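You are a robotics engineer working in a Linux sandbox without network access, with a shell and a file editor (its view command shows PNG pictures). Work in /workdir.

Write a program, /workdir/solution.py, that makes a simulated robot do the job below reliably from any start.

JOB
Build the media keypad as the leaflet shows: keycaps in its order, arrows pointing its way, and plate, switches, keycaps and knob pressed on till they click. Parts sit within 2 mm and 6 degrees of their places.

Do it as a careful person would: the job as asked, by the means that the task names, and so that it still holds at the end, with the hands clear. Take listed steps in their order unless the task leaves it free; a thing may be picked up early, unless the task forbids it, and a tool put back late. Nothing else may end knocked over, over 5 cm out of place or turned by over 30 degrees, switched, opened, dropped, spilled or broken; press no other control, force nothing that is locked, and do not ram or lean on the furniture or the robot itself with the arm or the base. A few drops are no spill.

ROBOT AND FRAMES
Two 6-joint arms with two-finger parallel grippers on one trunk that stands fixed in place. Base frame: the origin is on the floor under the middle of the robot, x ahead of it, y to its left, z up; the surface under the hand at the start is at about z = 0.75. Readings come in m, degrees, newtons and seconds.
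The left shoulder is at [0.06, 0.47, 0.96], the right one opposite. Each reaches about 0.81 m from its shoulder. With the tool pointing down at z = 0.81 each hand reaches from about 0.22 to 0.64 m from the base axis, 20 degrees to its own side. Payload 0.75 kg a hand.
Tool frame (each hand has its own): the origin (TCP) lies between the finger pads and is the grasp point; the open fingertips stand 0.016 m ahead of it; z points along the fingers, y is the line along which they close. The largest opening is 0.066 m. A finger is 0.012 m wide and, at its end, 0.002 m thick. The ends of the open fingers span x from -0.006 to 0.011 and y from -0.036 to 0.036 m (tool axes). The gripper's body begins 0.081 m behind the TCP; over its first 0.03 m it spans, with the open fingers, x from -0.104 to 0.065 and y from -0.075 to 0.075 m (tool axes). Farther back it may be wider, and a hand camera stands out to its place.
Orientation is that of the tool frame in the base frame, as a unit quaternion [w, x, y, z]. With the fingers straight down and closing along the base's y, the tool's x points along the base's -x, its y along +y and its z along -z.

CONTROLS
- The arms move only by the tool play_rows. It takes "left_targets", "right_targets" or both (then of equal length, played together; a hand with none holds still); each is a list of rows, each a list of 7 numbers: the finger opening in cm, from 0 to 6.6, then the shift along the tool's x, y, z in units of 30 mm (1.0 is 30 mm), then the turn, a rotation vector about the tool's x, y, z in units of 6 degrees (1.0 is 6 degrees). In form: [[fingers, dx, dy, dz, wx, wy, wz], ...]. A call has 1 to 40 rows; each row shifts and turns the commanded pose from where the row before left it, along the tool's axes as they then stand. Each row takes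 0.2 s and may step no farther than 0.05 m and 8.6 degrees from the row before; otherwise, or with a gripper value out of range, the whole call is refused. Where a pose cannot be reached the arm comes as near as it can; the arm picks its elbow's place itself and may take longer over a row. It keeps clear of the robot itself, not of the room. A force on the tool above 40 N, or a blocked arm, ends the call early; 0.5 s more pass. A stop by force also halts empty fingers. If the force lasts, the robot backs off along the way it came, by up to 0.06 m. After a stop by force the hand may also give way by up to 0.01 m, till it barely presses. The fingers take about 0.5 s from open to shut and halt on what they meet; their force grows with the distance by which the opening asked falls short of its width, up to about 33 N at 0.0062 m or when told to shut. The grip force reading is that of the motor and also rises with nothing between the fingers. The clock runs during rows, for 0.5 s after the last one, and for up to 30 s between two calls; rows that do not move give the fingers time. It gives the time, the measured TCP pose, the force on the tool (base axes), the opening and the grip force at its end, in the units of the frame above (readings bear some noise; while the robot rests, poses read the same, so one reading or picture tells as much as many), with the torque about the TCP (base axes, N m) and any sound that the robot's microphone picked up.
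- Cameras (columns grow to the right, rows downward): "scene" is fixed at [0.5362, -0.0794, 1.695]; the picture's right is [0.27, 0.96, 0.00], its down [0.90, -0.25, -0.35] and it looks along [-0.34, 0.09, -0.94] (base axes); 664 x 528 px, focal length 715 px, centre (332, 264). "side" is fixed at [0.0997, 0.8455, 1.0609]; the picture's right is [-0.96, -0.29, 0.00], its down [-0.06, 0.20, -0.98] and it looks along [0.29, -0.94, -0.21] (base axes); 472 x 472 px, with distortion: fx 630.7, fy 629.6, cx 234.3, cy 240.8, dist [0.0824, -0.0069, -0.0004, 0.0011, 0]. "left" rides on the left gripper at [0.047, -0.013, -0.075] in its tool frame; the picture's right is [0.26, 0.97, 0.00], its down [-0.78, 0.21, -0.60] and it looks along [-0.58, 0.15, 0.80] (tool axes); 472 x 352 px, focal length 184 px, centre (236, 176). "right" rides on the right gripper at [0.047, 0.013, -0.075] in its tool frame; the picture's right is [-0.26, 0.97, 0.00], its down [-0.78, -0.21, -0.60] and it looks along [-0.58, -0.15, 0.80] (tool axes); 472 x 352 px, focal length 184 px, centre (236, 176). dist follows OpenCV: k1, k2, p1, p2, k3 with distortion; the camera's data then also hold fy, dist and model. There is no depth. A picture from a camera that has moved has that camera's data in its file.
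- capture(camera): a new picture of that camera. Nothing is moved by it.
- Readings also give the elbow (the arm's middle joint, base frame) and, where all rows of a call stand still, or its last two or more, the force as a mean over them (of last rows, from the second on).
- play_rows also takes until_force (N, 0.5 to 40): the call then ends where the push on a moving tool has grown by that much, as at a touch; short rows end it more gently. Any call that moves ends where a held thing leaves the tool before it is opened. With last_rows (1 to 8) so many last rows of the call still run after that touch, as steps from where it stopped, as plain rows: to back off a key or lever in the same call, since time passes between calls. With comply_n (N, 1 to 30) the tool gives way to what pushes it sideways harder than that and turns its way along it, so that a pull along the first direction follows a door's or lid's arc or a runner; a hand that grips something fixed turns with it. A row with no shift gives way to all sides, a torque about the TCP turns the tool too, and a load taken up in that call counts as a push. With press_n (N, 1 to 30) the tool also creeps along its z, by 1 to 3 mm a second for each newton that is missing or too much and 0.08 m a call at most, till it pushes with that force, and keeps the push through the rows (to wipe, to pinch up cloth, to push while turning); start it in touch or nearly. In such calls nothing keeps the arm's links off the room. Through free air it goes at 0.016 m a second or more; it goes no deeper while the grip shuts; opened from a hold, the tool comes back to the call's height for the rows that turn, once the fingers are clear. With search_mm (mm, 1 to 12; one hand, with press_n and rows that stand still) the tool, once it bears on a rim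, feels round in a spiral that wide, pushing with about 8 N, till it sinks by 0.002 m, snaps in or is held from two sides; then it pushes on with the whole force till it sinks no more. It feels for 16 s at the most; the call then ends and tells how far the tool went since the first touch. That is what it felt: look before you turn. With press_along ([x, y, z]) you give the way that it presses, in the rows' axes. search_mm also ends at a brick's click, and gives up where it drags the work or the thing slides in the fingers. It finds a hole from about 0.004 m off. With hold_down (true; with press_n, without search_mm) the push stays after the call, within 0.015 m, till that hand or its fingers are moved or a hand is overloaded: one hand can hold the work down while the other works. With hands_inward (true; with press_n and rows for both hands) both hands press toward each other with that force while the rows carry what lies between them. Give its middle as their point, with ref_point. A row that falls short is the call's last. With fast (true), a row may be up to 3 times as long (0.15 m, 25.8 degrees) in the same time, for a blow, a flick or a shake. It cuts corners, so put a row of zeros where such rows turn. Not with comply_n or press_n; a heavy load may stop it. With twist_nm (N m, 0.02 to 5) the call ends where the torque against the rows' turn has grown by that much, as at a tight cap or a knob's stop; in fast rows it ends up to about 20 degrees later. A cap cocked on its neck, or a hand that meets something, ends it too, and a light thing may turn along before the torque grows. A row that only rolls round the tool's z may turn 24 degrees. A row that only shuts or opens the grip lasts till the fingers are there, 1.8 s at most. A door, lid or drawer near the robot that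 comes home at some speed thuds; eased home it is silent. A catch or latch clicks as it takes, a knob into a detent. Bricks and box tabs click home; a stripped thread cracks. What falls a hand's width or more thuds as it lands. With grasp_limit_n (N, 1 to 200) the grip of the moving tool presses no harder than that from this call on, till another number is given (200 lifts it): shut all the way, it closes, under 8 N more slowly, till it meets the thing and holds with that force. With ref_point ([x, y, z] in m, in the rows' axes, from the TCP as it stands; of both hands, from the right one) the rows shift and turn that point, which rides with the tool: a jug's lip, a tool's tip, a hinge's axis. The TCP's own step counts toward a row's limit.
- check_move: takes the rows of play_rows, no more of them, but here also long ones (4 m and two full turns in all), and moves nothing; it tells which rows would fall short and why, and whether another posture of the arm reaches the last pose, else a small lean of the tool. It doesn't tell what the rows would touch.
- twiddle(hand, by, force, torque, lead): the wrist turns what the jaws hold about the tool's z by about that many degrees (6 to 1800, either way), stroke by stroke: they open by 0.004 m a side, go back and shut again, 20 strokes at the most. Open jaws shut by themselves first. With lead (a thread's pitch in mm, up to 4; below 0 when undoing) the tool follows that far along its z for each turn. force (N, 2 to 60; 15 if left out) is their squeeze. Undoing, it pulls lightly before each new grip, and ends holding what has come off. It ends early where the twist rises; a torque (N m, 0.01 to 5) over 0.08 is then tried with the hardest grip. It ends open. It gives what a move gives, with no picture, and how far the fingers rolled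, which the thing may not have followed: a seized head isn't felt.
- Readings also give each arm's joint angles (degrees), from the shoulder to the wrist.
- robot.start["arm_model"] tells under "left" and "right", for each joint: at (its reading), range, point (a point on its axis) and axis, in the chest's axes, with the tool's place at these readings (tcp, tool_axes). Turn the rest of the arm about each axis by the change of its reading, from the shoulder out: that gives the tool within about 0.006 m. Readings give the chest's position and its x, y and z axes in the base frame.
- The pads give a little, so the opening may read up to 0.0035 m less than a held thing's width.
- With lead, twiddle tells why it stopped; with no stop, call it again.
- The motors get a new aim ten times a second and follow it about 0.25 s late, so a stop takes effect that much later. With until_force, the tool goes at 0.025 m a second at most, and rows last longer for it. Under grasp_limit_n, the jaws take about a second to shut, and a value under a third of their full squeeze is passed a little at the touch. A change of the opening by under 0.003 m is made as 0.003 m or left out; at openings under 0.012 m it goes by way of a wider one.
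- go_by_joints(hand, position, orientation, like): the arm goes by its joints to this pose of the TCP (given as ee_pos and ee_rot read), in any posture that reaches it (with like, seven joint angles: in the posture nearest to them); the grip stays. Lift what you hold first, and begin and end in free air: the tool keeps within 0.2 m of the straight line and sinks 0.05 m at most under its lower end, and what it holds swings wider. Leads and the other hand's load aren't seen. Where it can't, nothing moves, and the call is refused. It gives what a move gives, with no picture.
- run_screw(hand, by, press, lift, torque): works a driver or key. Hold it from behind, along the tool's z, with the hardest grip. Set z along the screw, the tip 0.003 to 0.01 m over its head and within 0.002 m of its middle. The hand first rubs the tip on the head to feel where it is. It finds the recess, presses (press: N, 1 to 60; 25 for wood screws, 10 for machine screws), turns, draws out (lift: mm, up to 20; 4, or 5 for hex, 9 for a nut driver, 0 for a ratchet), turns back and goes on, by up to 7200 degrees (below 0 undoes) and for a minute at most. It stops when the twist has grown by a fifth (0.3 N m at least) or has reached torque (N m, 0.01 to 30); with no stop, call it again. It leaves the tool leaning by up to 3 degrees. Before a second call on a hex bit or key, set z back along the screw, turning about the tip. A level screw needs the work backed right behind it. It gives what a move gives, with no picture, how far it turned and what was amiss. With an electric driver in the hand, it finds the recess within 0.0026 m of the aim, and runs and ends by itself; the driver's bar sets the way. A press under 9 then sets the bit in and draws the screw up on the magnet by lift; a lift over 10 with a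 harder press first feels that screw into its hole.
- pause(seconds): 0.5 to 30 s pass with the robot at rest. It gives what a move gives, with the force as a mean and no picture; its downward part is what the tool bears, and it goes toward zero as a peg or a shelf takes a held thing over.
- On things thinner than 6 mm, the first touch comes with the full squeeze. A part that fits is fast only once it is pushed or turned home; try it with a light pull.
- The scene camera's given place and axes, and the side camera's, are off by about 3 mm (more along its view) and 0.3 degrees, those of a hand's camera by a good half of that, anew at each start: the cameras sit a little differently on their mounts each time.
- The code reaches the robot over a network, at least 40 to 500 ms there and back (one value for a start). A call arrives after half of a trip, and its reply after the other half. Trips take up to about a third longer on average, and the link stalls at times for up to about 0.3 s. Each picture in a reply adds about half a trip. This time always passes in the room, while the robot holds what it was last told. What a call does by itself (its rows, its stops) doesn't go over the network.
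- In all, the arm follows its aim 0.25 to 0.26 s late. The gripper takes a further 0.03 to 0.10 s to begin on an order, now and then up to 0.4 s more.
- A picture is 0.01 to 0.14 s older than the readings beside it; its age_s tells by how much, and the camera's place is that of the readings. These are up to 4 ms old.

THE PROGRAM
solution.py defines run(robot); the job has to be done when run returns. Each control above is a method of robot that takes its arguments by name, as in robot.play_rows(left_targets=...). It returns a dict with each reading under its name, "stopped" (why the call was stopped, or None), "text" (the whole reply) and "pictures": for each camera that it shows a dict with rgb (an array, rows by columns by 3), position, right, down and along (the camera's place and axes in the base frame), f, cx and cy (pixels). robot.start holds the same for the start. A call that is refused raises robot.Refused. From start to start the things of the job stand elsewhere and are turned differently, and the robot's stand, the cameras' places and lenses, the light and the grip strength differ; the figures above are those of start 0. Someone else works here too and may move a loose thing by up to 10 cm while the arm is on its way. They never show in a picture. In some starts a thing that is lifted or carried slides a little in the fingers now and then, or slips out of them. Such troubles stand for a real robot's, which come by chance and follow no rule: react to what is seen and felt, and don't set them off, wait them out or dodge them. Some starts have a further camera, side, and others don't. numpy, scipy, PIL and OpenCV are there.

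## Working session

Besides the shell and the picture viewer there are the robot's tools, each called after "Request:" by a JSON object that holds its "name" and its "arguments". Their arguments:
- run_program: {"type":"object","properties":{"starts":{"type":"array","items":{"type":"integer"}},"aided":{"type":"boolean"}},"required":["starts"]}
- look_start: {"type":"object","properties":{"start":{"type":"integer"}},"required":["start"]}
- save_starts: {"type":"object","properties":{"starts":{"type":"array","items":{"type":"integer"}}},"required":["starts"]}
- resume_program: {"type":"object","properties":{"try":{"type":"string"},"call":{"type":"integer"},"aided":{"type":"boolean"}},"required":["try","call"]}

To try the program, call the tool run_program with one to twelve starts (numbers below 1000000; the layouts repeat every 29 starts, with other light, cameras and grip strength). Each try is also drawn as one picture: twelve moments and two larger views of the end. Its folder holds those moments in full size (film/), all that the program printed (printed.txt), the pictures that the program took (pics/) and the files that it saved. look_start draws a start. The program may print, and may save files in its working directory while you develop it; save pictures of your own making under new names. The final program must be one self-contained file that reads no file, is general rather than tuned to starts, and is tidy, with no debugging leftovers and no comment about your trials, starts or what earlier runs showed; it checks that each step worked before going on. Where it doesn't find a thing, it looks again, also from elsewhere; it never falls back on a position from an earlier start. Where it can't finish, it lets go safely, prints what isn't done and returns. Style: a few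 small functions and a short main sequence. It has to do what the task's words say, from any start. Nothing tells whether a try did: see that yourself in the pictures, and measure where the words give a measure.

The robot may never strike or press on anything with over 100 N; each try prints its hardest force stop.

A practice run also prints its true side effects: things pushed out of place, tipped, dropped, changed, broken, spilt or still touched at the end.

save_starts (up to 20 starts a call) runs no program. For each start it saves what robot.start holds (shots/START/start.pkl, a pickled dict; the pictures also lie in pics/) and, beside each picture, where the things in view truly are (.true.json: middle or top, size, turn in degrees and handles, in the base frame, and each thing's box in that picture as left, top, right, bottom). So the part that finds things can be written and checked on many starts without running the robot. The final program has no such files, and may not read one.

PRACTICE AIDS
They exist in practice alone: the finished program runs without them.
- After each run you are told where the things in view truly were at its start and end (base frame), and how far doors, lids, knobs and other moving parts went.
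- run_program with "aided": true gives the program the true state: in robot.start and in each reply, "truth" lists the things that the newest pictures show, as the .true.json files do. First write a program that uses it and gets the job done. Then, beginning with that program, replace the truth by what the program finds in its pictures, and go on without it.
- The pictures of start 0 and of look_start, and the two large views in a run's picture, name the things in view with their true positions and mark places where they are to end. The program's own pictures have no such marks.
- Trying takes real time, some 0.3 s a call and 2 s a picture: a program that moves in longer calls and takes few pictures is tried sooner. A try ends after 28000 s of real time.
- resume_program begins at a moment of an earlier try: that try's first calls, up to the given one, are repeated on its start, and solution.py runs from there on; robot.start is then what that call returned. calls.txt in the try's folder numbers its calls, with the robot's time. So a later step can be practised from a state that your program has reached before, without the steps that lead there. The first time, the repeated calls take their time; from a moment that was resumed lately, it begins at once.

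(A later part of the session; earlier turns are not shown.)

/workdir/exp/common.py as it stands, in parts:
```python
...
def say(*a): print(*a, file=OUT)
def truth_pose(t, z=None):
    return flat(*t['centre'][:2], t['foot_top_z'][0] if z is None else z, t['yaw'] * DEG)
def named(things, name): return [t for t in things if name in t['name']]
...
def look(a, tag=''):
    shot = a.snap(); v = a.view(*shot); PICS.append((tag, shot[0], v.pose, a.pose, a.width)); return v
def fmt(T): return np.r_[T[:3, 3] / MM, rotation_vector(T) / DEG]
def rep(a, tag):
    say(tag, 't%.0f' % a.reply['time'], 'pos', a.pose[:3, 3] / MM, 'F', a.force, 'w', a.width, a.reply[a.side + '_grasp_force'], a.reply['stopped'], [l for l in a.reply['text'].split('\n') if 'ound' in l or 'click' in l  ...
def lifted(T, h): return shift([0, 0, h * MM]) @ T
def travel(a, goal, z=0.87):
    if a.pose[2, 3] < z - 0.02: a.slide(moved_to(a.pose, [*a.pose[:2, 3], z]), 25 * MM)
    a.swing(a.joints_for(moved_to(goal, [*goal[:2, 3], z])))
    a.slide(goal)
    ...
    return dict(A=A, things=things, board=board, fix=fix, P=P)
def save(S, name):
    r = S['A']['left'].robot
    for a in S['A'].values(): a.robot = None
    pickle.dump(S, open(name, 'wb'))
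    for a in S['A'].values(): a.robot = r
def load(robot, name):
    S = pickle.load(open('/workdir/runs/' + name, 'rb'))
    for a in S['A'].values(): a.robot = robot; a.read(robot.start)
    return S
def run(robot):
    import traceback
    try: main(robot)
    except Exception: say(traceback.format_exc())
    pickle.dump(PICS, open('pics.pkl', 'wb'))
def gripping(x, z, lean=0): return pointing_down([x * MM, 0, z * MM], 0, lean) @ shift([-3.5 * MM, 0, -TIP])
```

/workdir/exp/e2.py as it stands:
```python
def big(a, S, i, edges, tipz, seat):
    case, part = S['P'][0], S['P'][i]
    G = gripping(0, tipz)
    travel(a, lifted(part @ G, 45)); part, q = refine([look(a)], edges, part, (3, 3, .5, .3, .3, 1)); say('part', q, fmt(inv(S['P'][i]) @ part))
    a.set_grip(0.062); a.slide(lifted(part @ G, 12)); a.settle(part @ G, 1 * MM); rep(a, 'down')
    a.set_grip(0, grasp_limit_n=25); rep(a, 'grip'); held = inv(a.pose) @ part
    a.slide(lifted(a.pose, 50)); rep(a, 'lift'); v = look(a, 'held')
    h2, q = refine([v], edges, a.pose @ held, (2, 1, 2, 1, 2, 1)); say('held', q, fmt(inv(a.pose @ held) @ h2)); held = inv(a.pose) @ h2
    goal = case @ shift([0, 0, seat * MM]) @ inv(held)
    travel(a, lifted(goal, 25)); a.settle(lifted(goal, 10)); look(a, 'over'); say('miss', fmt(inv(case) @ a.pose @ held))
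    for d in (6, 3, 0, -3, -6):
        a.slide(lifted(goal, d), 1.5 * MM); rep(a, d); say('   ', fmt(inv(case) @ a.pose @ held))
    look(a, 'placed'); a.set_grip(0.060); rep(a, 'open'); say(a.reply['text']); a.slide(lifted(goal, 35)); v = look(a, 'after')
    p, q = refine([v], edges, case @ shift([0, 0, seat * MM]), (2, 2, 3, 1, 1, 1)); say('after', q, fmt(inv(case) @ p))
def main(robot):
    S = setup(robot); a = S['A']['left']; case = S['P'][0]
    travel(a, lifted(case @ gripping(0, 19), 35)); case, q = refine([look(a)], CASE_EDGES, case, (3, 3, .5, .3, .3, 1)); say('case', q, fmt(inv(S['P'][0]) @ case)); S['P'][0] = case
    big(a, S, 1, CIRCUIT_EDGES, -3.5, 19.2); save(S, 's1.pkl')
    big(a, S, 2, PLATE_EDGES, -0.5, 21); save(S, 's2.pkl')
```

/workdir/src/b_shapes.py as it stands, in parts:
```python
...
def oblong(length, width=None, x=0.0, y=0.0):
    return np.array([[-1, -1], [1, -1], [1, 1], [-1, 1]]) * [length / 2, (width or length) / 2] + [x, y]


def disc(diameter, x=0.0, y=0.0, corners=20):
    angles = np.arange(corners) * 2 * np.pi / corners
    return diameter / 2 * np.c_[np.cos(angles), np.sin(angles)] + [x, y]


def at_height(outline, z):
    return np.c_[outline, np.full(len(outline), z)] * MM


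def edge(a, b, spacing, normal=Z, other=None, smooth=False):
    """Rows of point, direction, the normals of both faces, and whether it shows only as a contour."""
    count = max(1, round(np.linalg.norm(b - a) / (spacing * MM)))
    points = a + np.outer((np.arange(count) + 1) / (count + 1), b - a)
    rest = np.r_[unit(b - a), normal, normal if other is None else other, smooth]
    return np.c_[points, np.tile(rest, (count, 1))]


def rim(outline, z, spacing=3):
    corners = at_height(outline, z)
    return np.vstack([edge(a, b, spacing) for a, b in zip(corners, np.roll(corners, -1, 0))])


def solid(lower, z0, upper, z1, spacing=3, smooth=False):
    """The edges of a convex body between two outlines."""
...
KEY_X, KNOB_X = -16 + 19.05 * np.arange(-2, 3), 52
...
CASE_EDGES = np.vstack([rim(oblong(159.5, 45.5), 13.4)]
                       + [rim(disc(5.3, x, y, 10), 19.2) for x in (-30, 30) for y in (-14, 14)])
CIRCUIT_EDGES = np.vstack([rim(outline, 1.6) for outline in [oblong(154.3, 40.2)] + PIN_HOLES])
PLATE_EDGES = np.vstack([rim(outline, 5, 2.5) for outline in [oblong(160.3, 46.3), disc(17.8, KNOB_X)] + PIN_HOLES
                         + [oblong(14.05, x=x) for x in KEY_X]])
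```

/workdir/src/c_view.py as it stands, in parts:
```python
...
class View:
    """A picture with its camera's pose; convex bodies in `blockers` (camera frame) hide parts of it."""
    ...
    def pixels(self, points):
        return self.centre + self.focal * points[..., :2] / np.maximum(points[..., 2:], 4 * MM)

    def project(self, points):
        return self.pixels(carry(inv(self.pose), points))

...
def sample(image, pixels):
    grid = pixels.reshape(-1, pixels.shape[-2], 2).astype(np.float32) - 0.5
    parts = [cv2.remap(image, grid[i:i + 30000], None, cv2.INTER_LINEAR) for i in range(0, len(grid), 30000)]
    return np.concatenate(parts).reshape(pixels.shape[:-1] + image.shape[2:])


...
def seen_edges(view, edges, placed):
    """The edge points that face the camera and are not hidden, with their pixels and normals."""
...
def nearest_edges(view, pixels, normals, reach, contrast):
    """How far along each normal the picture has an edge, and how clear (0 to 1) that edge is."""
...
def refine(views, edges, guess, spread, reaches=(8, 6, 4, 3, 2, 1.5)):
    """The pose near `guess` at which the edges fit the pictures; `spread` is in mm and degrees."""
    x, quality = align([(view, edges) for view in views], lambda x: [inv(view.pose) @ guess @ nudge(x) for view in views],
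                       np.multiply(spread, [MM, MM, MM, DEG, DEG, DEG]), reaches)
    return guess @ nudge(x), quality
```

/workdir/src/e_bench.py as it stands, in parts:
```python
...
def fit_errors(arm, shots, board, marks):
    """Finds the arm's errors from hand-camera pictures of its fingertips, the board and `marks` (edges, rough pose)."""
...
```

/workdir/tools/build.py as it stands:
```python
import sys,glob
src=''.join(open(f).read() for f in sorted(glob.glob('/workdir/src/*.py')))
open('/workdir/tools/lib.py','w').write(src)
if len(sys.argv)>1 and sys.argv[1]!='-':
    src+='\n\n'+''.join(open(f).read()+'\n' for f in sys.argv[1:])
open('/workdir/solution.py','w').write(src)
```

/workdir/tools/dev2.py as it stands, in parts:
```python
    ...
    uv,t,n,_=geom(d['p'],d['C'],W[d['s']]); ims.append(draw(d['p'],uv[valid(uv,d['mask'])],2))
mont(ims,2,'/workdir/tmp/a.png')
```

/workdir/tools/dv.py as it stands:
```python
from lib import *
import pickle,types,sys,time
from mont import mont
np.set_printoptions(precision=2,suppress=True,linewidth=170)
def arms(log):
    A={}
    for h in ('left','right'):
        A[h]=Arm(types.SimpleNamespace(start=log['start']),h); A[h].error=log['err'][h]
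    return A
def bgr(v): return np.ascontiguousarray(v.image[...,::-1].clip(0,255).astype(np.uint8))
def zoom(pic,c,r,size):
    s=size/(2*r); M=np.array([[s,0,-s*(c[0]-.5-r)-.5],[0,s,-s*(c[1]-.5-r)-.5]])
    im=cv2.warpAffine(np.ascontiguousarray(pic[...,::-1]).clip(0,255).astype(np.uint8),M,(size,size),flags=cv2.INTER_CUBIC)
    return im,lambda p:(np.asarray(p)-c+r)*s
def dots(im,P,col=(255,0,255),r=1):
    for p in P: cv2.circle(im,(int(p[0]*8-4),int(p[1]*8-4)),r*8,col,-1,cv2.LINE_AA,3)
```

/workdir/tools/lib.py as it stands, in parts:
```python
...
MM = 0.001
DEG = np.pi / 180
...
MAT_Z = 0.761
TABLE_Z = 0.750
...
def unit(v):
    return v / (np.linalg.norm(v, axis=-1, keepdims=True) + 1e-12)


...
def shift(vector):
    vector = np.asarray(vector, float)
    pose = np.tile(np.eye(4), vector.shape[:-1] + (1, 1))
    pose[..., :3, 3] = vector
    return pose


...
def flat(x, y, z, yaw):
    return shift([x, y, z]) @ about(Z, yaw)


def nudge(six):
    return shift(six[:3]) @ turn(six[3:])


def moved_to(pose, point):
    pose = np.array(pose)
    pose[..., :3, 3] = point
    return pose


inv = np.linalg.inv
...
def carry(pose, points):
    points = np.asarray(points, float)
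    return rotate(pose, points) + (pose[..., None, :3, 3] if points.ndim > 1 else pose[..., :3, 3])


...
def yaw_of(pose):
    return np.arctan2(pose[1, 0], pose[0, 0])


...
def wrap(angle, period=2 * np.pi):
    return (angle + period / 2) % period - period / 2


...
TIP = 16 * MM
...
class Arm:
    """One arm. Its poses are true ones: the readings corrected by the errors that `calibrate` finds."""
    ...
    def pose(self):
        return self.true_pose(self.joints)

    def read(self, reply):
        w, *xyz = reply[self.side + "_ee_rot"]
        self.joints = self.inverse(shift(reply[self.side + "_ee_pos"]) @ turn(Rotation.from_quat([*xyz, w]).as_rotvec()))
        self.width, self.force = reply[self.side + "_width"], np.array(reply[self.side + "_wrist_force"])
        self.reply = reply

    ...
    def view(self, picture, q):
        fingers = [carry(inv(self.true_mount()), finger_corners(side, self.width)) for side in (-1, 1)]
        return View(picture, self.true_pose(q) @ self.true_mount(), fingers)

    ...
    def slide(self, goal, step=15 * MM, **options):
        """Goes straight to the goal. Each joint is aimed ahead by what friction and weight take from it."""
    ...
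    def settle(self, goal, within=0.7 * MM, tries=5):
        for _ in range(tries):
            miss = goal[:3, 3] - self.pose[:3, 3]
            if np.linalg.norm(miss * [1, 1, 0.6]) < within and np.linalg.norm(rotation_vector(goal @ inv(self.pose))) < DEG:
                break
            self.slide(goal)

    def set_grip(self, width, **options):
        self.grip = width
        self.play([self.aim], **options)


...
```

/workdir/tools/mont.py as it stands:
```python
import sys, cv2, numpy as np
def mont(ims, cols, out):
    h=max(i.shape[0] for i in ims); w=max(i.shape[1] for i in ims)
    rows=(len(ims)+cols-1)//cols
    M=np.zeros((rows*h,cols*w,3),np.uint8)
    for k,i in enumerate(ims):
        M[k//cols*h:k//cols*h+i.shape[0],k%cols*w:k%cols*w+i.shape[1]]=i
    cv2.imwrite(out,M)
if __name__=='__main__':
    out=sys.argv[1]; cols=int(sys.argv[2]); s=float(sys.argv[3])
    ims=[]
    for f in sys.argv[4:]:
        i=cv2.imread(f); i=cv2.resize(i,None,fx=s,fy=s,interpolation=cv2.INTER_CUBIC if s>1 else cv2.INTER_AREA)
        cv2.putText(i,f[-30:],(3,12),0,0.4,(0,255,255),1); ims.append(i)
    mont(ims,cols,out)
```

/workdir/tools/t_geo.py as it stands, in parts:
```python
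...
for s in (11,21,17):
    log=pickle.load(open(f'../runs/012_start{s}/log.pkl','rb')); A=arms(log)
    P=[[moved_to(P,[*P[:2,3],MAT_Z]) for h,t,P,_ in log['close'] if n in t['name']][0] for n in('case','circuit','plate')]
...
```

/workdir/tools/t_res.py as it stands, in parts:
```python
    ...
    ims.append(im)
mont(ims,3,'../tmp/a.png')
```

```bash
cd /workdir; python3 - <<'E'
s=open('exp/common.py').read()
a=s.index('def save('); b=s.index('def run(')
s=s[:a]+'''def save(S, name):
    pickle.dump(dict(S, A={h: {k: v for k, v in vars(a).items() if k != 'robot'} for h, a in S['A'].items()}), open(name, 'wb'))
    say('saved', name, max(a.reply['time'] for a in S['A'].values()))
def load(robot, name):
    S = pickle.load(open('/workdir/runs/' + name, 'rb'))
    for h, d in S['A'].items():
        a = S['A'][h] = Arm.__new__(Arm); vars(a).update(d); a.robot = robot; a.read(robot.start)
    return S
'''+s[b:]
open('exp/common.py','w').write(s)
s=open('exp/e2.py').read()
s=s.replace("for d in (6, 3, 0, -3, -6):","for d in (6, 3, 0, -3) + ((-6, -9, -12) if i == 2 else ()):").replace(" say(a.reply['text']);","").replace("-0.5, 21)","0.3, 21)")
open('exp/e2.py','w').write(s)
E
python3 tools/build.py exp/common.py exp/e2.py
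cat > tools/pics.py <<'E'
from dv import *
# run tags scale cols [crop radius]
P=pickle.load(open(f'/workdir/runs/{sys.argv[1]}/pics.pkl','rb')); tags=sys.argv[2].split(','); ims=[]
for i,(tag,pic,C,T,w) in enumerate(P):
    if tag in tags or str(i) in tags or tags==['all']:
        im=255*(pic['rgb']/255.)**.7
        if len(sys.argv)>5:
            c=View(pic,C).project(carry(T,[[0.003,0,.012]]))[0]; r=int(sys.argv[5]); im=zoom(im,c,r,int(2*r*float(sys.argv[3])))[0]
        else: im=cv2.resize(im[...,::-1].astype(np.uint8),None,fx=float(sys.argv[3]),fy=float(sys.argv[3]),interpolation=cv2.INTER_CUBIC)
        cv2.putText(im,f'{i} {tag}',(3,14),0,.5,(0,255,255),1); ims.append(im)
mont(ims,int(sys.argv[4]),'/workdir/tmp/a.png')
E
```

```text
(no output)
```

Request:
{"name": "run_program", "arguments": {"starts": [11], "aided": true}}

```text
start 11: the program ran to its end; ended at 81 s after 82 calls; force stops 0; side effects: none; picture: runs/014_start11/film.png
truly, at the start (base frame, m): keypad case middle [0.395, 0.11, 0.774], turned -90.0 degrees; keypad circuit board middle [0.385, 0.305, 0.779], turned -90.0 degrees; switch plate middle [0.295, 0.305, 0.771], turned -90.0 degrees; key switch middle [0.381, 0.001, 0.768], turned 171.0 degrees; key switch middle [0.345, -0.117, 0.768], turned -145.0 degrees; key switch middle [0.376, -0.158, 0.768], turned 86.0 degrees; key switch middle [0.237, -0.083, 0.768], turned 12.0 degrees; key switch middle [0.28, -0.198, 0.758], turned 12.0 degrees; keycap middle [0.307, 0.051, 0.765], turned -9.0 degrees; keycap middle [0.443, 0.02, 0.765], turned 129.0 degrees; keycap middle [0.461, 0.087, 0.754], turned -179.0 degrees; keycap middle [0.243, 0.072, 0.765], turned -136.0 degrees; keycap middle [0.328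, -0.174, 0.765], turned 126.0 degrees; knurled knob middle [0.433, -0.101, 0.769], turned -124.0 degrees; project board middle [0.34, 0.11, 0.759], turned -90.0 degrees; leaflet middle [0.568, 0.11, 0.883], turned -90.0 degrees
truly, at the end (base frame, m): keypad case middle [0.395, 0.11, 0.774], turned -90.0 degrees; keypad circuit board middle [0.395, 0.11, 0.79], turned -90.0 degrees; switch plate middle [0.395, 0.11, 0.785], turned -90.0 degrees; key switch middle [0.381, 0.001, 0.768], turned 171.0 degrees; key switch middle [0.345, -0.117, 0.768], turned -145.0 degrees; key switch middle [0.376, -0.158, 0.768], turned 86.0 degrees; key switch middle [0.237, -0.083, 0.768], turned 12.0 degrees; key switch middle [0.28, -0.198, 0.758], turned 12.0 degrees; keycap middle [0.307, 0.051, 0.765], turned -9.0 degrees; keycap middle [0.443, 0.02, 0.765], turned 129.0 degrees; keycap middle [0.461, 0.087, 0.754], turned -179.0 degrees; keycap middle [0.243, 0.072, 0.765], turned -136.0 degrees; keycap middle [0.328, -0.174, 0.765], turned 126.0 degrees; knurled knob middle [0.433, -0.101, 0.769], turned -124.0 degrees; project board middle [0.34, 0.11, 0.759], turned -90.0 degrees; leaflet middle [0.568, 0.11, 0.883], turned -90.0 degrees
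```

```bash
cd /workdir; tail -n +17 runs/014_start11/out.txt; tail -2 runs/014_start11/calls.txt; cd tools; python3 pics.py 014_start11 over,after 1.5 2
```

```text
open t49 pos [397.13 108.66 791.92] F [-0.2 -0.4 -0.5] w 0.06 0.1 None []
after 0.7419744840351331 [-1.42  0.35 19.46  0.01 -0.17 -0.05]
saved s1.pkl 49.7
part 0.760971308860907 [-0.26  0.04  0.18 -0.   -0.05 -0.11]
down t58 pos [297.94 302.95 785.91] F [ 1.4 -0.4  3.1] w 0.0631 0.1 None []
grip t59 pos [297.63 303.17 784.91] F [2.1 2.2 6.5] w 0.0456 23.3 None []
lift t60 pos [299.52 301.13 838.37] F [-0.7 -0.2 -7.1] w 0.0456 23.3 None []
held 0.5217363122525921 [ 0.53  0.05 -0.31 -0.1  -0.01  0.03]
miss [-1.08 -0.63 29.19 -0.22  0.23 -0.09]
6 t70 pos [396.55 108.9  802.38] F [-3.5  3.8  1.3] w 0.0456 23.3 None []
    [-0.46 -0.69 24.7  -0.2   0.08 -0.07]
3 t70 pos [396.75 108.8  801.98] F [-7.7  8.9  2.8] w 0.0456 23.4 None []
    [-0.37 -0.49 24.3  -0.2   0.08  0.1 ]
0 t72 pos [397.48 108.24 798.97] F [-0.5  1.4  4.7] w 0.0456 23.4 None []
    [ 0.24  0.31 21.28 -0.03 -0.08 -0.21]
-3 t73 pos [397.89 107.98 798.74] F [0.6 0.1 9.4] w 0.0456 23.6 None []
    [ 0.5   0.79 21.05  0.3  -0.06 -0.04]
-6 t74 pos [397.82 107.57 798.27] F [-0.7 -2.1 15.7] w 0.0456 23.6 None []
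    [ 1.02  0.71 20.56  0.24 -0.47 -0.04]
-9 t76 pos [398.1  107.38 797.35] F [-10.1  10.9  18.4] w 0.0458 23.8 None []
    [ 1.12  0.99 19.66  0.22 -0.14 -0.12]
-12 t78 pos [397.95 106.15 791.35] F [-6.8  5.2 19.1] w 0.0456 23.8 None []
    [ 2.41  0.89 13.66  0.4  -0.28 -0.1 ]
open t80 pos [397.32 106.74 791.45] F [-4.5  6.1  0.8] w 0.0597 0.1 None []
after 0.7485582542103864 [ 0.02  0.24 21.44 -0.75 -0.05 -0.01]
saved s2.pkl 81.1
81 81.1 s play_rows
82 81.2 s capture
```

View /workdir/tmp/a.png

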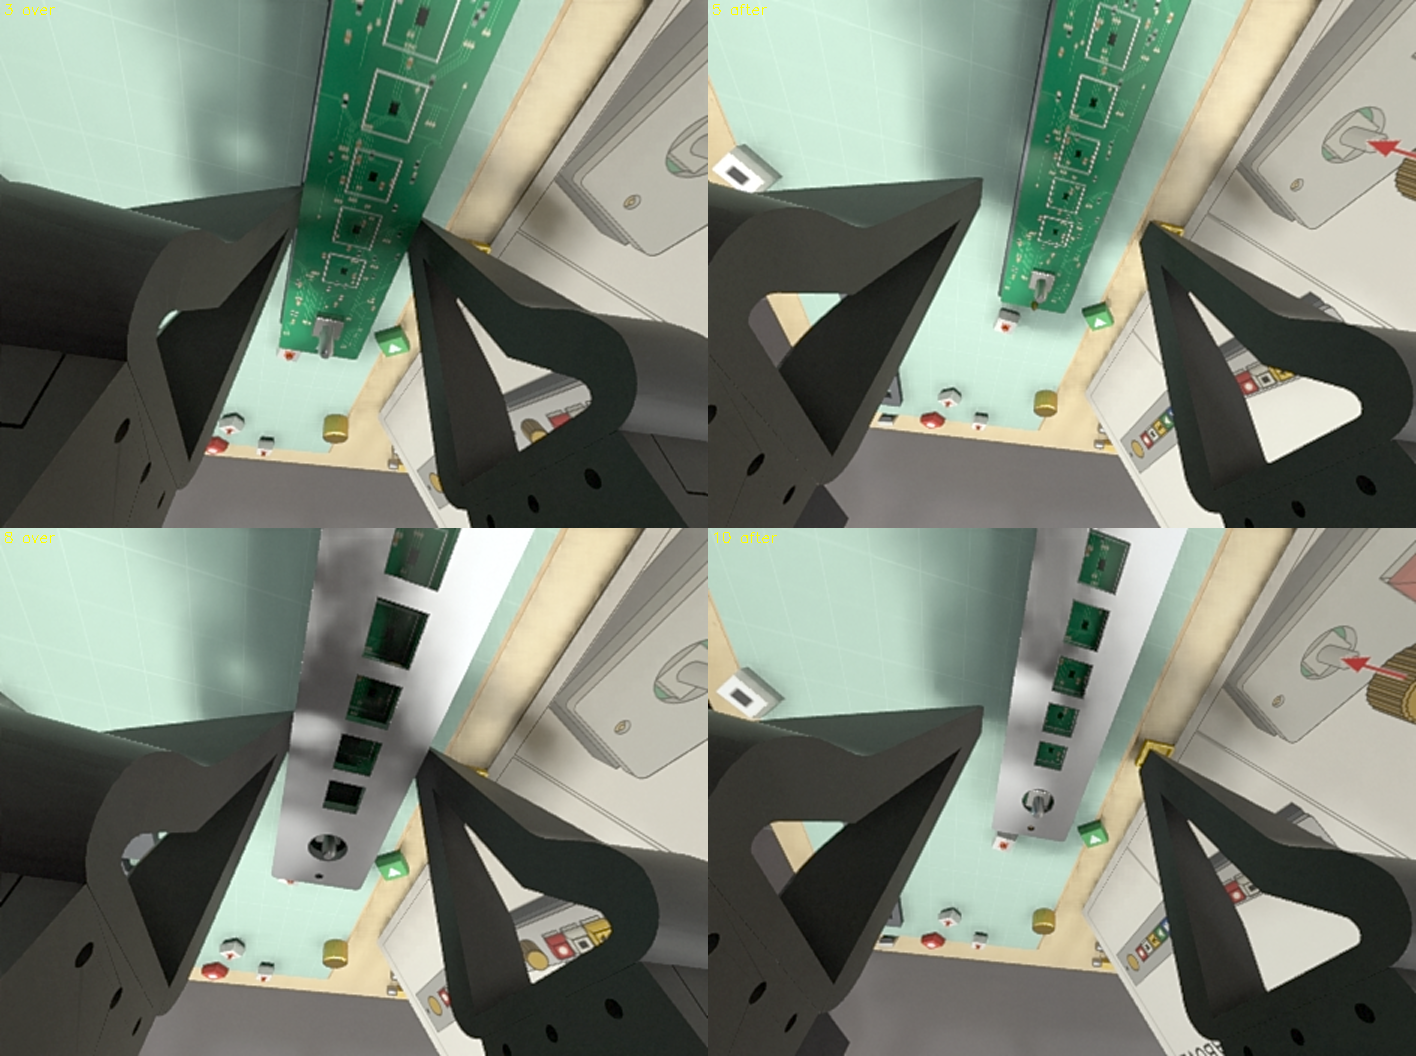

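```bash
cd /workdir; cat > exp/e3.py <<'E'
KEYS=('time','left_','right_','chest','left j','right j')
def extra(a): return [l for l in a.reply['text'].split('\n') if not l.startswith(KEYS)]
def main(robot):
    S = load(robot, '014_start11/s2.pkl'); a = S['A']['left']; case = S['P'][0]
    a.set_grip(0.028, grasp_limit_n=200)
    goal = case @ gripping(0, 26.5)
    a.slide(lifted(goal, 8)); a.settle(lifted(goal, 3))
    for d in (0, -3, -6, -8, -10, -12, -14, -16):
        a.slide(lifted(goal, d), 1.5 * MM); rep(a, d); say('   ', fmt(inv(case) @ a.pose @ shift([3.5*MM,0,TIP]))[:3], extra(a), list(a.reply) if d == 0 else '')
        if a.reply['stopped']: break
    a.slide(lifted(goal, 30)); v = look(a, 'after')
    p, q = refine([v], PLATE_EDGES, case @ shift([0, 0, 21 * MM]), (2, 2, 3, 1, 1, 1)); say('after', q, fmt(inv(case) @ p)); save(S, 's3.pkl')
E
python3 tools/build.py exp/common.py exp/e3.py
```

```text
(no output)
```

Request:
{"name": "resume_program", "arguments": {"try": "014_start11", "call": 82}}

```text
start 11: the program ran to its end; ended at 95 s after 12 calls; force stops 1, the hardest at 41 N; side effects: none; picture: runs/015_start11/film.png
truly, at the start (base frame, m): keypad case middle [0.395, 0.11, 0.774], turned -90.0 degrees; keypad circuit board middle [0.385, 0.305, 0.779], turned -90.0 degrees; switch plate middle [0.295, 0.305, 0.771], turned -90.0 degrees; key switch middle [0.381, 0.001, 0.768], turned 171.0 degrees; key switch middle [0.345, -0.117, 0.768], turned -145.0 degrees; key switch middle [0.376, -0.158, 0.768], turned 86.0 degrees; key switch middle [0.237, -0.083, 0.768], turned 12.0 degrees; key switch middle [0.28, -0.198, 0.758], turned 12.0 degrees; keycap middle [0.307, 0.051, 0.765], turned -9.0 degrees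; keycap middle [0.443, 0.02, 0.765], turned 129.0 degrees; keycap middle [0.461, 0.087, 0.754], turned -179.0 degrees; keycap middle [0.243, 0.072, 0.765], turned -136.0 degrees; keycap middle [0.328, -0.174, 0.765], turned 126.0 degrees; knurled knob middle [0.433, -0.101, 0.769], turned -124.0 degrees; project board middle [0.34, 0.11, 0.759], turned -90.0 degrees; leaflet middle [0.568, 0.11, 0.883], turned -90.0 degrees
truly, at the end (base frame, m): keypad case middle [0.395, 0.109, 0.774], turned -90.0 degrees; keypad circuit board middle [0.396, 0.11, 0.79], turned -90.0 degrees; switch plate middle [0.395, 0.109, 0.784], turned -90.0 degrees; key switch middle [0.381, 0.001, 0.768], turned 171.0 degrees; key switch middle [0.345, -0.117, 0.768], turned -145.0 degrees; key switch middle [0.376, -0.158, 0.768], turned 86.0 degrees; key switch middle [0.237, -0.083, 0.768], turned 12.0 degrees; key switch middle [0.28, -0.198, 0.758], turned 12.0 degrees; keycap middle [0.307, 0.051, 0.765], turned -9.0 degrees; keycap middle [0.443, 0.02, 0.765], turned 129.0 degrees; keycap middle [0.461, 0.087, 0.754], turned -179.0 degrees; keycap middle [0.243, 0.072, 0.765], turned -136.0 degrees; keycap middle [0.328, -0.174, 0.765], turned 126.0 degrees; knurled knob middle [0.433, -0.101, 0.769], turned -124.0 degrees; project board middle [0.34, 0.11, 0.759], turned -90.0 degrees; leaflet middle [0.568, 0.11, 0.883], turned -90.0 degrees
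```

```bash
cd /workdir; d=$(ls -d runs/* | tail -1); echo $d; cat $d/out.txt; tail -1 $d/calls.txt
```

```text
runs/015_start11
0 t86 pos [397.93 109.15 804.1 ] F [-0.1  1.3 12.5] w 0.0277 0.6 None []
    [-1.24  0.57 26.47] [] ['stopped', 'text', 'time', 'left_ee_pos', 'left_ee_rot', 'left_wrist_force', 'left_wrist_torque', 'left_width', 'left_grasp_force', 'left_joint angles', 'left_elbow', 'right_ee_pos', 'right_ee_rot', 'right_wrist_force', 'right_wrist_torque', 'right_width', 'right_grasp_force', 'right_joint angles', 'right_elbow', "left joints allow a turn about the tool's z of", 'chest position', 'chest axes', 'pictures']
-3 t87 pos [398.03 109.07 803.98] F [-5.3  8.7 16.7] w 0.0277 0.2 None []
    [-1.17  0.71 26.35] [] 
-6 t88 pos [398.35 108.99 803.97] F [-6.3  7.8 22. ] w 0.0281 2.3 None []
    [-1.04  1.09 26.33] [] 
-8 t90 pos [398.66 108.7  803.87] F [-4.4  6.9 28.4] w 0.0287 3.3 None []
    [-0.73  1.42 26.22] [] 
-10 t92 pos [398.58 108.9  802.68] F [-3.8  7.2 36.5] w 0.0289 3.7 None []
    [-0.89  1.33 25.02] ['heard: snap'] 
-12 t94 pos [398.05 109.   802.97] F [ 1.3 -1.2  3.5] w 0.0279 1.5 stopped in row 7 (left hand): the force on the tool passed its limit at 41 N (the readings are from after the stop); the commanded pose is now the measured one []
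    [-1.05  0.79 25.33] ['stops so far: 1, the hardest at 41 N', 'stopped in row 7 (left hand): the force on the tool passed its limit at 41 N (the readings are from after the stop); the commanded pose is now the measured one'] 
after 0.7933316448348268 [ 0.67  0.63 20.24 -0.86 -0.18 -0.01]
saved s3.pkl 95.0
94 95.0 s capture
```

```bash
cd /workdir/tools; python3 - <<'E'
from dv import *
ims=[]
for s in (11,17,21):
    log=pickle.load(open(f'../runs/012_start{s}/log.pkl','rb')); A=arms(log)
    for h,t,P,(pic,q) in log['close'][1::2]:
        if t['size'][0]>.1: continue
        if s==21 and 'cap' in t['name']: continue
        v=A[h].view(pic,q); c=v.project(carry(P,[[0,0,.007]]))[0]
        im,_=zoom(255*(pic['rgb']/255.)**.6,c,30,240); cv2.putText(im,f"{s} {t['name'][-6:]} T{t['tilt']}",(3,14),0,.5,(0,255,255),1); ims.append(im)
mont(ims,7,'../tmp/a.png')
E
```

```text
(no output)
```

View /workdir/tmp/a.png

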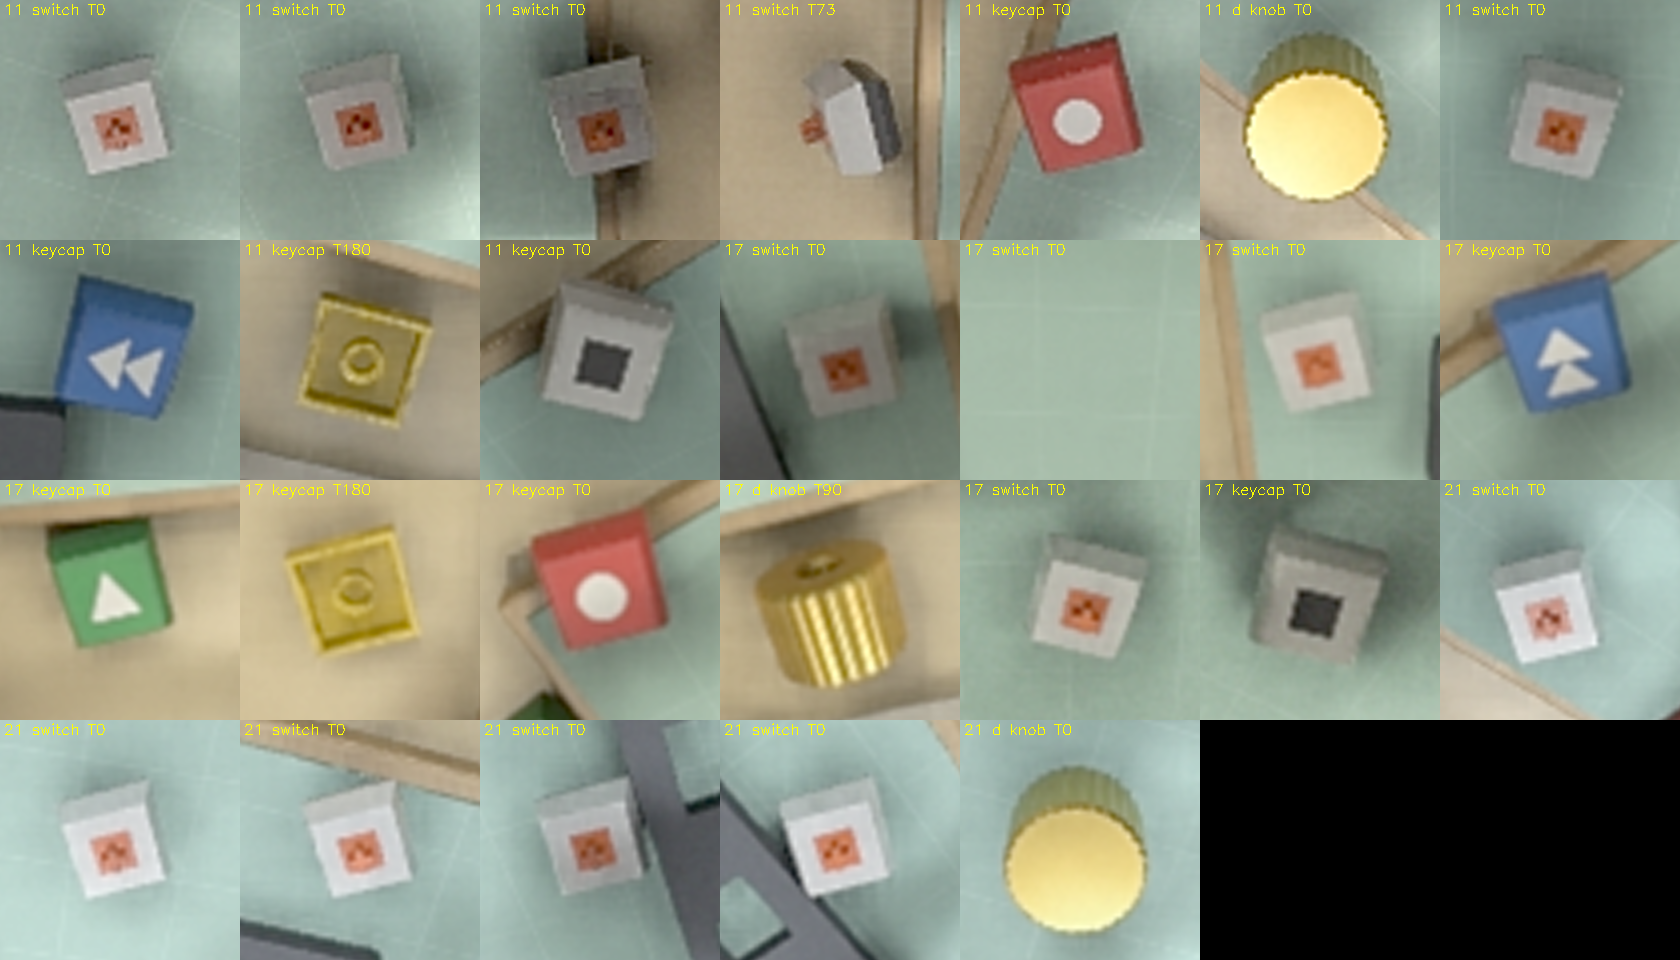

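```bash
cd /workdir/tools; cat > t_geo2.py <<'E'
from dv import *
from scipy.optimize import least_squares
def solidn(lo,z0,up,z1,n,smooth=False):
    low, high = at_height(lo, z0), at_height(up, z1); faces = unit(np.cross(np.roll(low, -1, 0) - low, high - low))
    e=lambda a,b,n,*r: edge(a,b,np.linalg.norm(b-a)/MM/n,*r)
    return np.vstack([rows for i in range(len(low)) for rows in (e(low[i-1],low[i],n,faces[i-1],-Z),e(high[i-1],high[i],n,faces[i-1],Z),e(low[i],high[i],3,faces[i-1],faces[i],smooth))])
def rimn(o,z,n):
    c=at_height(o,z); return np.vstack([edge(a,b,np.linalg.norm(b-a)/MM/n) for a,b in zip(c,np.roll(c,-1,0))])
MOD={'key switch':(dict(b=15.6,z0=5,t=13.2,z1=11.4,s=6.2,z2=11.6),lambda g:np.vstack([solidn(oblong(g['b']),g['z0'],oblong(g['t']),g['z1'],8),rimn(oblong(g['s']),g['z2'],3)])),
 'keycap':(dict(b=18,z0=0,t=15,z1=9),lambda g:solidn(oblong(g['b']),g['z0'],oblong(g['t']),g['z1'],8)),
 'knurled knob':(dict(b=22,z0=0,t=22,z1=16),lambda g:solidn(disc(g['b']),g['z0'],disc(g['t']),g['z1'],2,True))}
I={k:[] for k in MOD}
for s in (11,21,17):
    log=pickle.load(open(f'../runs/012_start{s}/log.pkl','rb')); A=arms(log)
    marks=[(e,[P for h,t,P,_ in log['close'] if n in t['name']][0]) for n,e in(('case',CASE_EDGES),('circuit',CIRCUIT_EDGES),('plate',PLATE_EDGES))]
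    marks=[(e,moved_to(P,[*P[:2,3],MAT_Z+(.008 if i else 0)])) for i,(e,P) in enumerate(marks)]
    V=[]
    for h in A:
        shots=log['cal'][h]+[c[3] for c in log['close'] if c[0]==h]
        A[h].error,q=fit_errors(A[h],shots,log['board'],marks); log['err'][h]=A[h].error; V+=[A[h].view(*x) for x in shots]
    pickle.dump(log,open(f'../runs/012_start{s}/log.pkl','wb'))
    for h,t,P,_ in log['close'][::2]:
        if t['name'] in I and t['tilt']==0:
            P=moved_to(P,[*P[:2,3],MAT_Z if P[2,3]>.756 else TABLE_Z]); I[t['name']].append([P,[v for v in V if np.linalg.norm(v.pose[:3,3]-P[:3,3])<.2]])
ims=[]
for name,(G,f) in MOD.items():
    K=list(G); sp=np.array([2*MM,2*MM,1e-6,1e-6,1e-6,2*DEG])
    for it in range(10):
        m=f(G); dM=np.array([(f({**G,k:G[k]+.01})-m)[:,:3]/.01 for k in K]); H=np.eye(len(K))*3; g=np.zeros(len(K)); Q=[]
        for d in I[name]:
            d[0],q=refine(d[1],m,d[0],sp/[MM,MM,MM,DEG,DEG,DEG],(4,3,2,1.5) if it==0 else (1.5,)); R=[]; Q.append(q)
            if q<.15: continue
            for v in d[1]:
                pl=np.array([inv(v.pose)@d[0]@nudge(e) for e in np.vstack([0*sp,np.diag(sp)*1e-4])]); P,px,n=seen_edges(v,m,pl[0])
                if not len(P): continue
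                o,c=nearest_edges(v,px,n,1.5,any_contrast); Jx=((v.pixels(carry(pl[1:],P))-px)*n).sum(2).T/1e-4
                idx=np.abs(P[:,None]-m[None,:,:3]).sum(2).argmin(1); Jp=((v.pixels(carry(pl[0],P+dM[:,idx]*.01))-px)*n).sum(2).T/.01; R.append(np.c_[Jx,Jp,o,c])
            R=np.vstack(R); Jx=R[:,:6]; Jp=R[:,6:-2]; o=R[:,-2]; W=R[:,-1]/(1+(o/.6)**2)**2/.3
            Axx=Jx.T*W@Jx+np.eye(6); Axp=Jx.T*W@Jp; H+=Jp.T*W@Jp-Axp.T@np.linalg.solve(Axx,Axp); g+=Jp.T*W@o-Axp.T@np.linalg.solve(Axx,Jx.T*W@o)
        for k,e in zip(K,np.linalg.solve(H,g)): G[k]+=1.3*e
    print(name,{k:round(float(v),2) for k,v in G.items()},np.array(Q))
    for P,V in I[name][:3]:
        for v in sorted(V,key=lambda v:np.linalg.norm(v.pose[:3,3]-P[:3,3])+(sample(v.open,v.project(P[None,:3,3]))[0]<1))[:3]:
            _,px,_=seen_edges(v,m,inv(v.pose)@P); im,z=zoom(255*(v.image/255)**.6,px.mean(0),20,200); dots(im,z(px)); ims.append(im)
mont(ims,9,'../tmp/a.png')
E
python3 t_geo2.py
```

```text
key switch {'b': 15.62, 'z0': 5.45, 't': 13.21, 'z1': 11.89, 's': 6.25, 'z2': 11.98} [0.6  0.56 0.58 0.52 0.49 0.48 0.5  0.59 0.54 0.49 0.24 0.49 0.45]
keycap {'b': 18.29, 'z0': 0.9, 't': 15.51, 'z1': 9.13} [0.67 0.71 0.48 0.62 0.34 0.52 0.4  0.66 0.56 0.63 0.66 0.5 ]
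knurled knob {'b': 21.97, 'z0': 0.71, 't': 22.31, 'z1': 15.27} [0.51 0.52]
```

View /workdir/tmp/a.png

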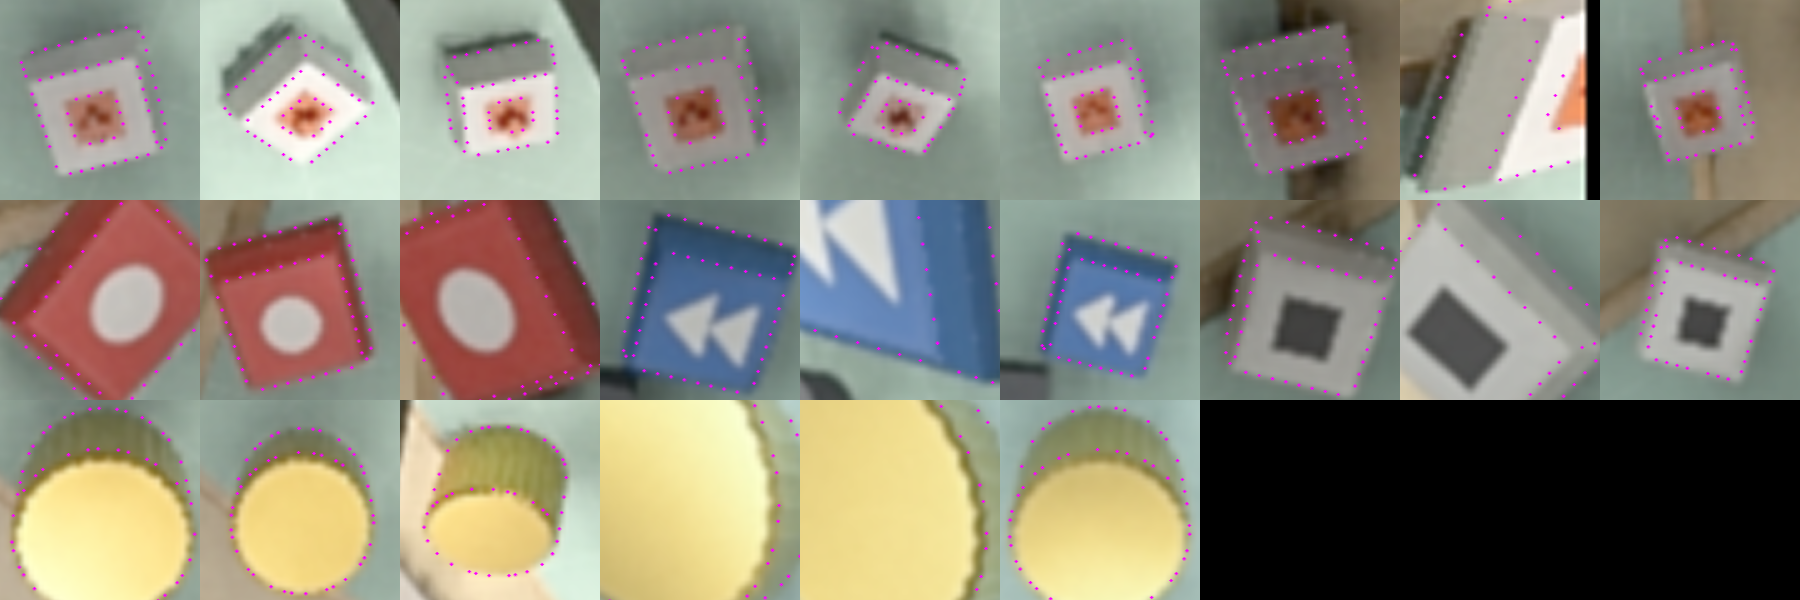

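```bash
cd /workdir; cat >> src/b_shapes.py <<'E'
SWITCH_EDGES = np.vstack([solid(oblong(15.6), 5.2, oblong(13.2), 11.7, 1.5), rim(oblong(6.2), 11.8, 1.5)])
CAP_EDGES = solid(oblong(18.1), 0.3, oblong(15.5), 9, 1.5)
KNOB_EDGES = solid(disc(22), 0.3, disc(22.2), 15.5, 1.8, True)


E
cat >> exp/common.py <<'E'
KEYS=('time','left_','right_','chest','left j','right j')
def extra(a): return [l for l in a.reply['text'].split('\n') if not l.startswith(KEYS)]
def rep(a, tag, T=None):
    say(tag, 't%.0f' % a.reply['time'], a.pose[:3, 3] / MM if T is None else fmt(T), 'F', a.force, 'w', a.width, a.reply[a.side + '_grasp_force'], extra(a))
def fetch(a, P, edges, tipz, grip=15, opening=0.030, sym=np.pi / 2):
    out = P[:3, 3] - a.shoulder; rad = np.arctan2(out[1], out[0])
    P = flat(*P[:2, 3], MAT_Z if P[2, 3] > .756 else TABLE_Z, rad + wrap(yaw_of(P) - rad, sym)); G = gripping(0, tipz)
    a.set_grip(opening + 0.006); travel(a, lifted(P @ G, 20), 0.86); P2, q = refine([look(a, 'pre')], edges, P, (3, 3, .2, .2, .2, 3)); say('part', q, fmt(inv(P) @ P2)); P = P2
    a.set_grip(opening); a.slide(lifted(P @ G, 6)); a.settle(P @ G); a.set_grip(0, grasp_limit_n=grip); rep(a, 'grip', inv(P @ G) @ a.pose); held = inv(a.pose) @ P
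    a.slide(lifted(a.pose, 30)); return inhand(a, edges, held)
def inhand(a, edges, held):
    h2, q = refine([look(a, 'held')], edges, a.pose @ held, (1.5, .7, 1, 2, 4, 2), (5, 3, 2, 1.5)); say('held %.2f' % q, fmt(inv(a.pose @ held) @ h2), a.width); return inv(a.pose) @ h2
def plate_fix(a, S):
    p, q = refine([look(a, 'plate')], PLATE_EDGES, S['plate'], (2, 2, .5, .4, .4, 1), (5, 3, 2, 1.5)); say('plate %.2f' % q, fmt(inv(S['plate']) @ p)); S['plate'] = p; return p
E
cat > exp/e4.py <<'E'
def main(robot):
    S = load(robot, '015_start11/s3.pkl'); a = S['A']['left']; S['plate'] = S['P'][0] @ shift([0, 0, 20.6 * MM])
    t = [t for t in named(S['things'], 'key switch') if abs(t['centre'][1] - 0.001) < .002][0]
    held = fetch(a, S['fix'] @ truth_pose(t), SWITCH_EDGES, 6.3)
    seat = lambda: S['plate'] @ shift([KEY_X[2] * MM, 0, 0])
    travel(a, lifted(seat() @ inv(held), 15), 0.85); plate_fix(a, S); held = inhand(a, SWITCH_EDGES, held); save(S, 's4.pkl')
    for dx, dy in ((2.5, 0), (0, 2.5), (1.7, 0), (0, 1.7), (-1.2, 0), (0, -1.2), (-.7, 0), (0, .7), (0, 0)):
        goal = seat() @ shift([dx * MM, dy * MM, 0]) @ inv(held)
        a.slide(lifted(goal, 9)); a.settle(lifted(goal, 6.5), 0.5 * MM); rep(a, (dx, dy), inv(seat()) @ a.pose @ held)
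        for d in (3.5, 1):
            a.slide(lifted(goal, d), 1.5 * MM); rep(a, '   %s' % d, inv(seat()) @ a.pose @ held)
        if (dx, dy) != (0, 0): a.slide(lifted(goal, 12)); held = inhand(a, SWITCH_EDGES, held); plate_fix(a, S)
    a.slide(lifted(goal, -1), 1.5 * MM); rep(a, 'deep', inv(seat()) @ a.pose @ held)
    a.set_grip(0.026); a.slide(lifted(goal, 20)); look(a, 'after'); a.set_grip(0, grasp_limit_n=15); rep(a, 'shut')
    goal = seat() @ gripping(0, 15); a.settle(lifted(goal, 4))
    for d in (0, -3, -6, -8, -10, -12, -14, -16):
        a.slide(lifted(goal, d), 1.5 * MM); rep(a, d, inv(seat()) @ a.pose @ inv(gripping(0, 0)))
        if extra(a): break
    a.slide(lifted(goal, 15)); a.set_grip(0.04); look(a, 'after'); save(S, 's5.pkl')
E
python3 tools/build.py exp/common.py exp/e4.py; cat > tools/last.sh <<'E'
d=$(ls -d /workdir/runs/* | tail -1); echo $d; cat $d/out.txt; tail -1 $d/calls.txt
E
```

```text
(no output)
```

Request:
{"name": "resume_program", "arguments": {"try": "015_start11", "call": 94}}

```text
start 11: the program ran to its end; ended at 188 s after 124 calls; force stops 1, the hardest at 41 N; side effects: none; picture: runs/016_start11/film.png
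truly, at the start (base frame, m): keypad case middle [0.395, 0.11, 0.774], turned -90.0 degrees; keypad circuit board middle [0.385, 0.305, 0.779], turned -90.0 degrees; switch plate middle [0.295, 0.305, 0.771], turned -90.0 degrees; key switch middle [0.381, 0.001, 0.768], turned 171.0 degrees; key switch middle [0.345, -0.117, 0.768], turned -145.0 degrees; key switch middle [0.376, -0.158, 0.768], turned 86.0 degrees; key switch middle [0.237, -0.083, 0.768], turned 12.0 degrees; key switch middle [0.28, -0.198, 0.758], turned 12.0 degrees; keycap middle [0.307, 0.051, 0.765], turned -9.0 degrees; keycap middle [0.443, 0.02, 0.765], turned 129.0 degrees; keycap middle [0.461, 0.087, 0.754], turned -179.0 degrees; keycap middle [0.243, 0.072, 0.765], turned -136.0 degrees; keycap middle [0.328, -0.174, 0.765], turned 126.0 degrees; knurled knob middle [0.433, -0.101, 0.769], turned -124.0 degrees; project board middle [0.34, 0.11, 0.759], turned -90.0 degrees; leaflet middle [0.568, 0.11, 0.883], turned -90.0 degrees
truly, at the end (base frame, m): keypad case middle [0.396, 0.109, 0.774], turned -90.0 degrees; keypad circuit board middle [0.396, 0.109, 0.79], turned -90.0 degrees; switch plate middle [0.396, 0.109, 0.784], turned -90.0 degrees; key switch middle [0.396, 0.125, 0.789], turned -179.0 degrees; key switch middle [0.345, -0.118, 0.768], turned -145.0 degrees; key switch middle [0.376, -0.159, 0.768], turned 86.0 degrees; key switch middle [0.237, -0.084, 0.768], turned 12.0 degrees; key switch middle [0.28, -0.198, 0.758], turned 12.0 degrees; keycap middle [0.307, 0.05, 0.765], turned -9.0 degrees; keycap middle [0.443, 0.019, 0.765], turned 129.0 degrees; keycap middle [0.461, 0.087, 0.754], turned -179.0 degrees; keycap middle [0.243, 0.071, 0.765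], turned -136.0 degrees; keycap middle [0.328, -0.175, 0.765], turned 126.0 degrees; knurled knob middle [0.433, -0.102, 0.769], turned -124.0 degrees; project board middle [0.34, 0.109, 0.759], turned -90.0 degrees; leaflet middle [0.568, 0.11, 0.883], turned -90.0 degrees
```

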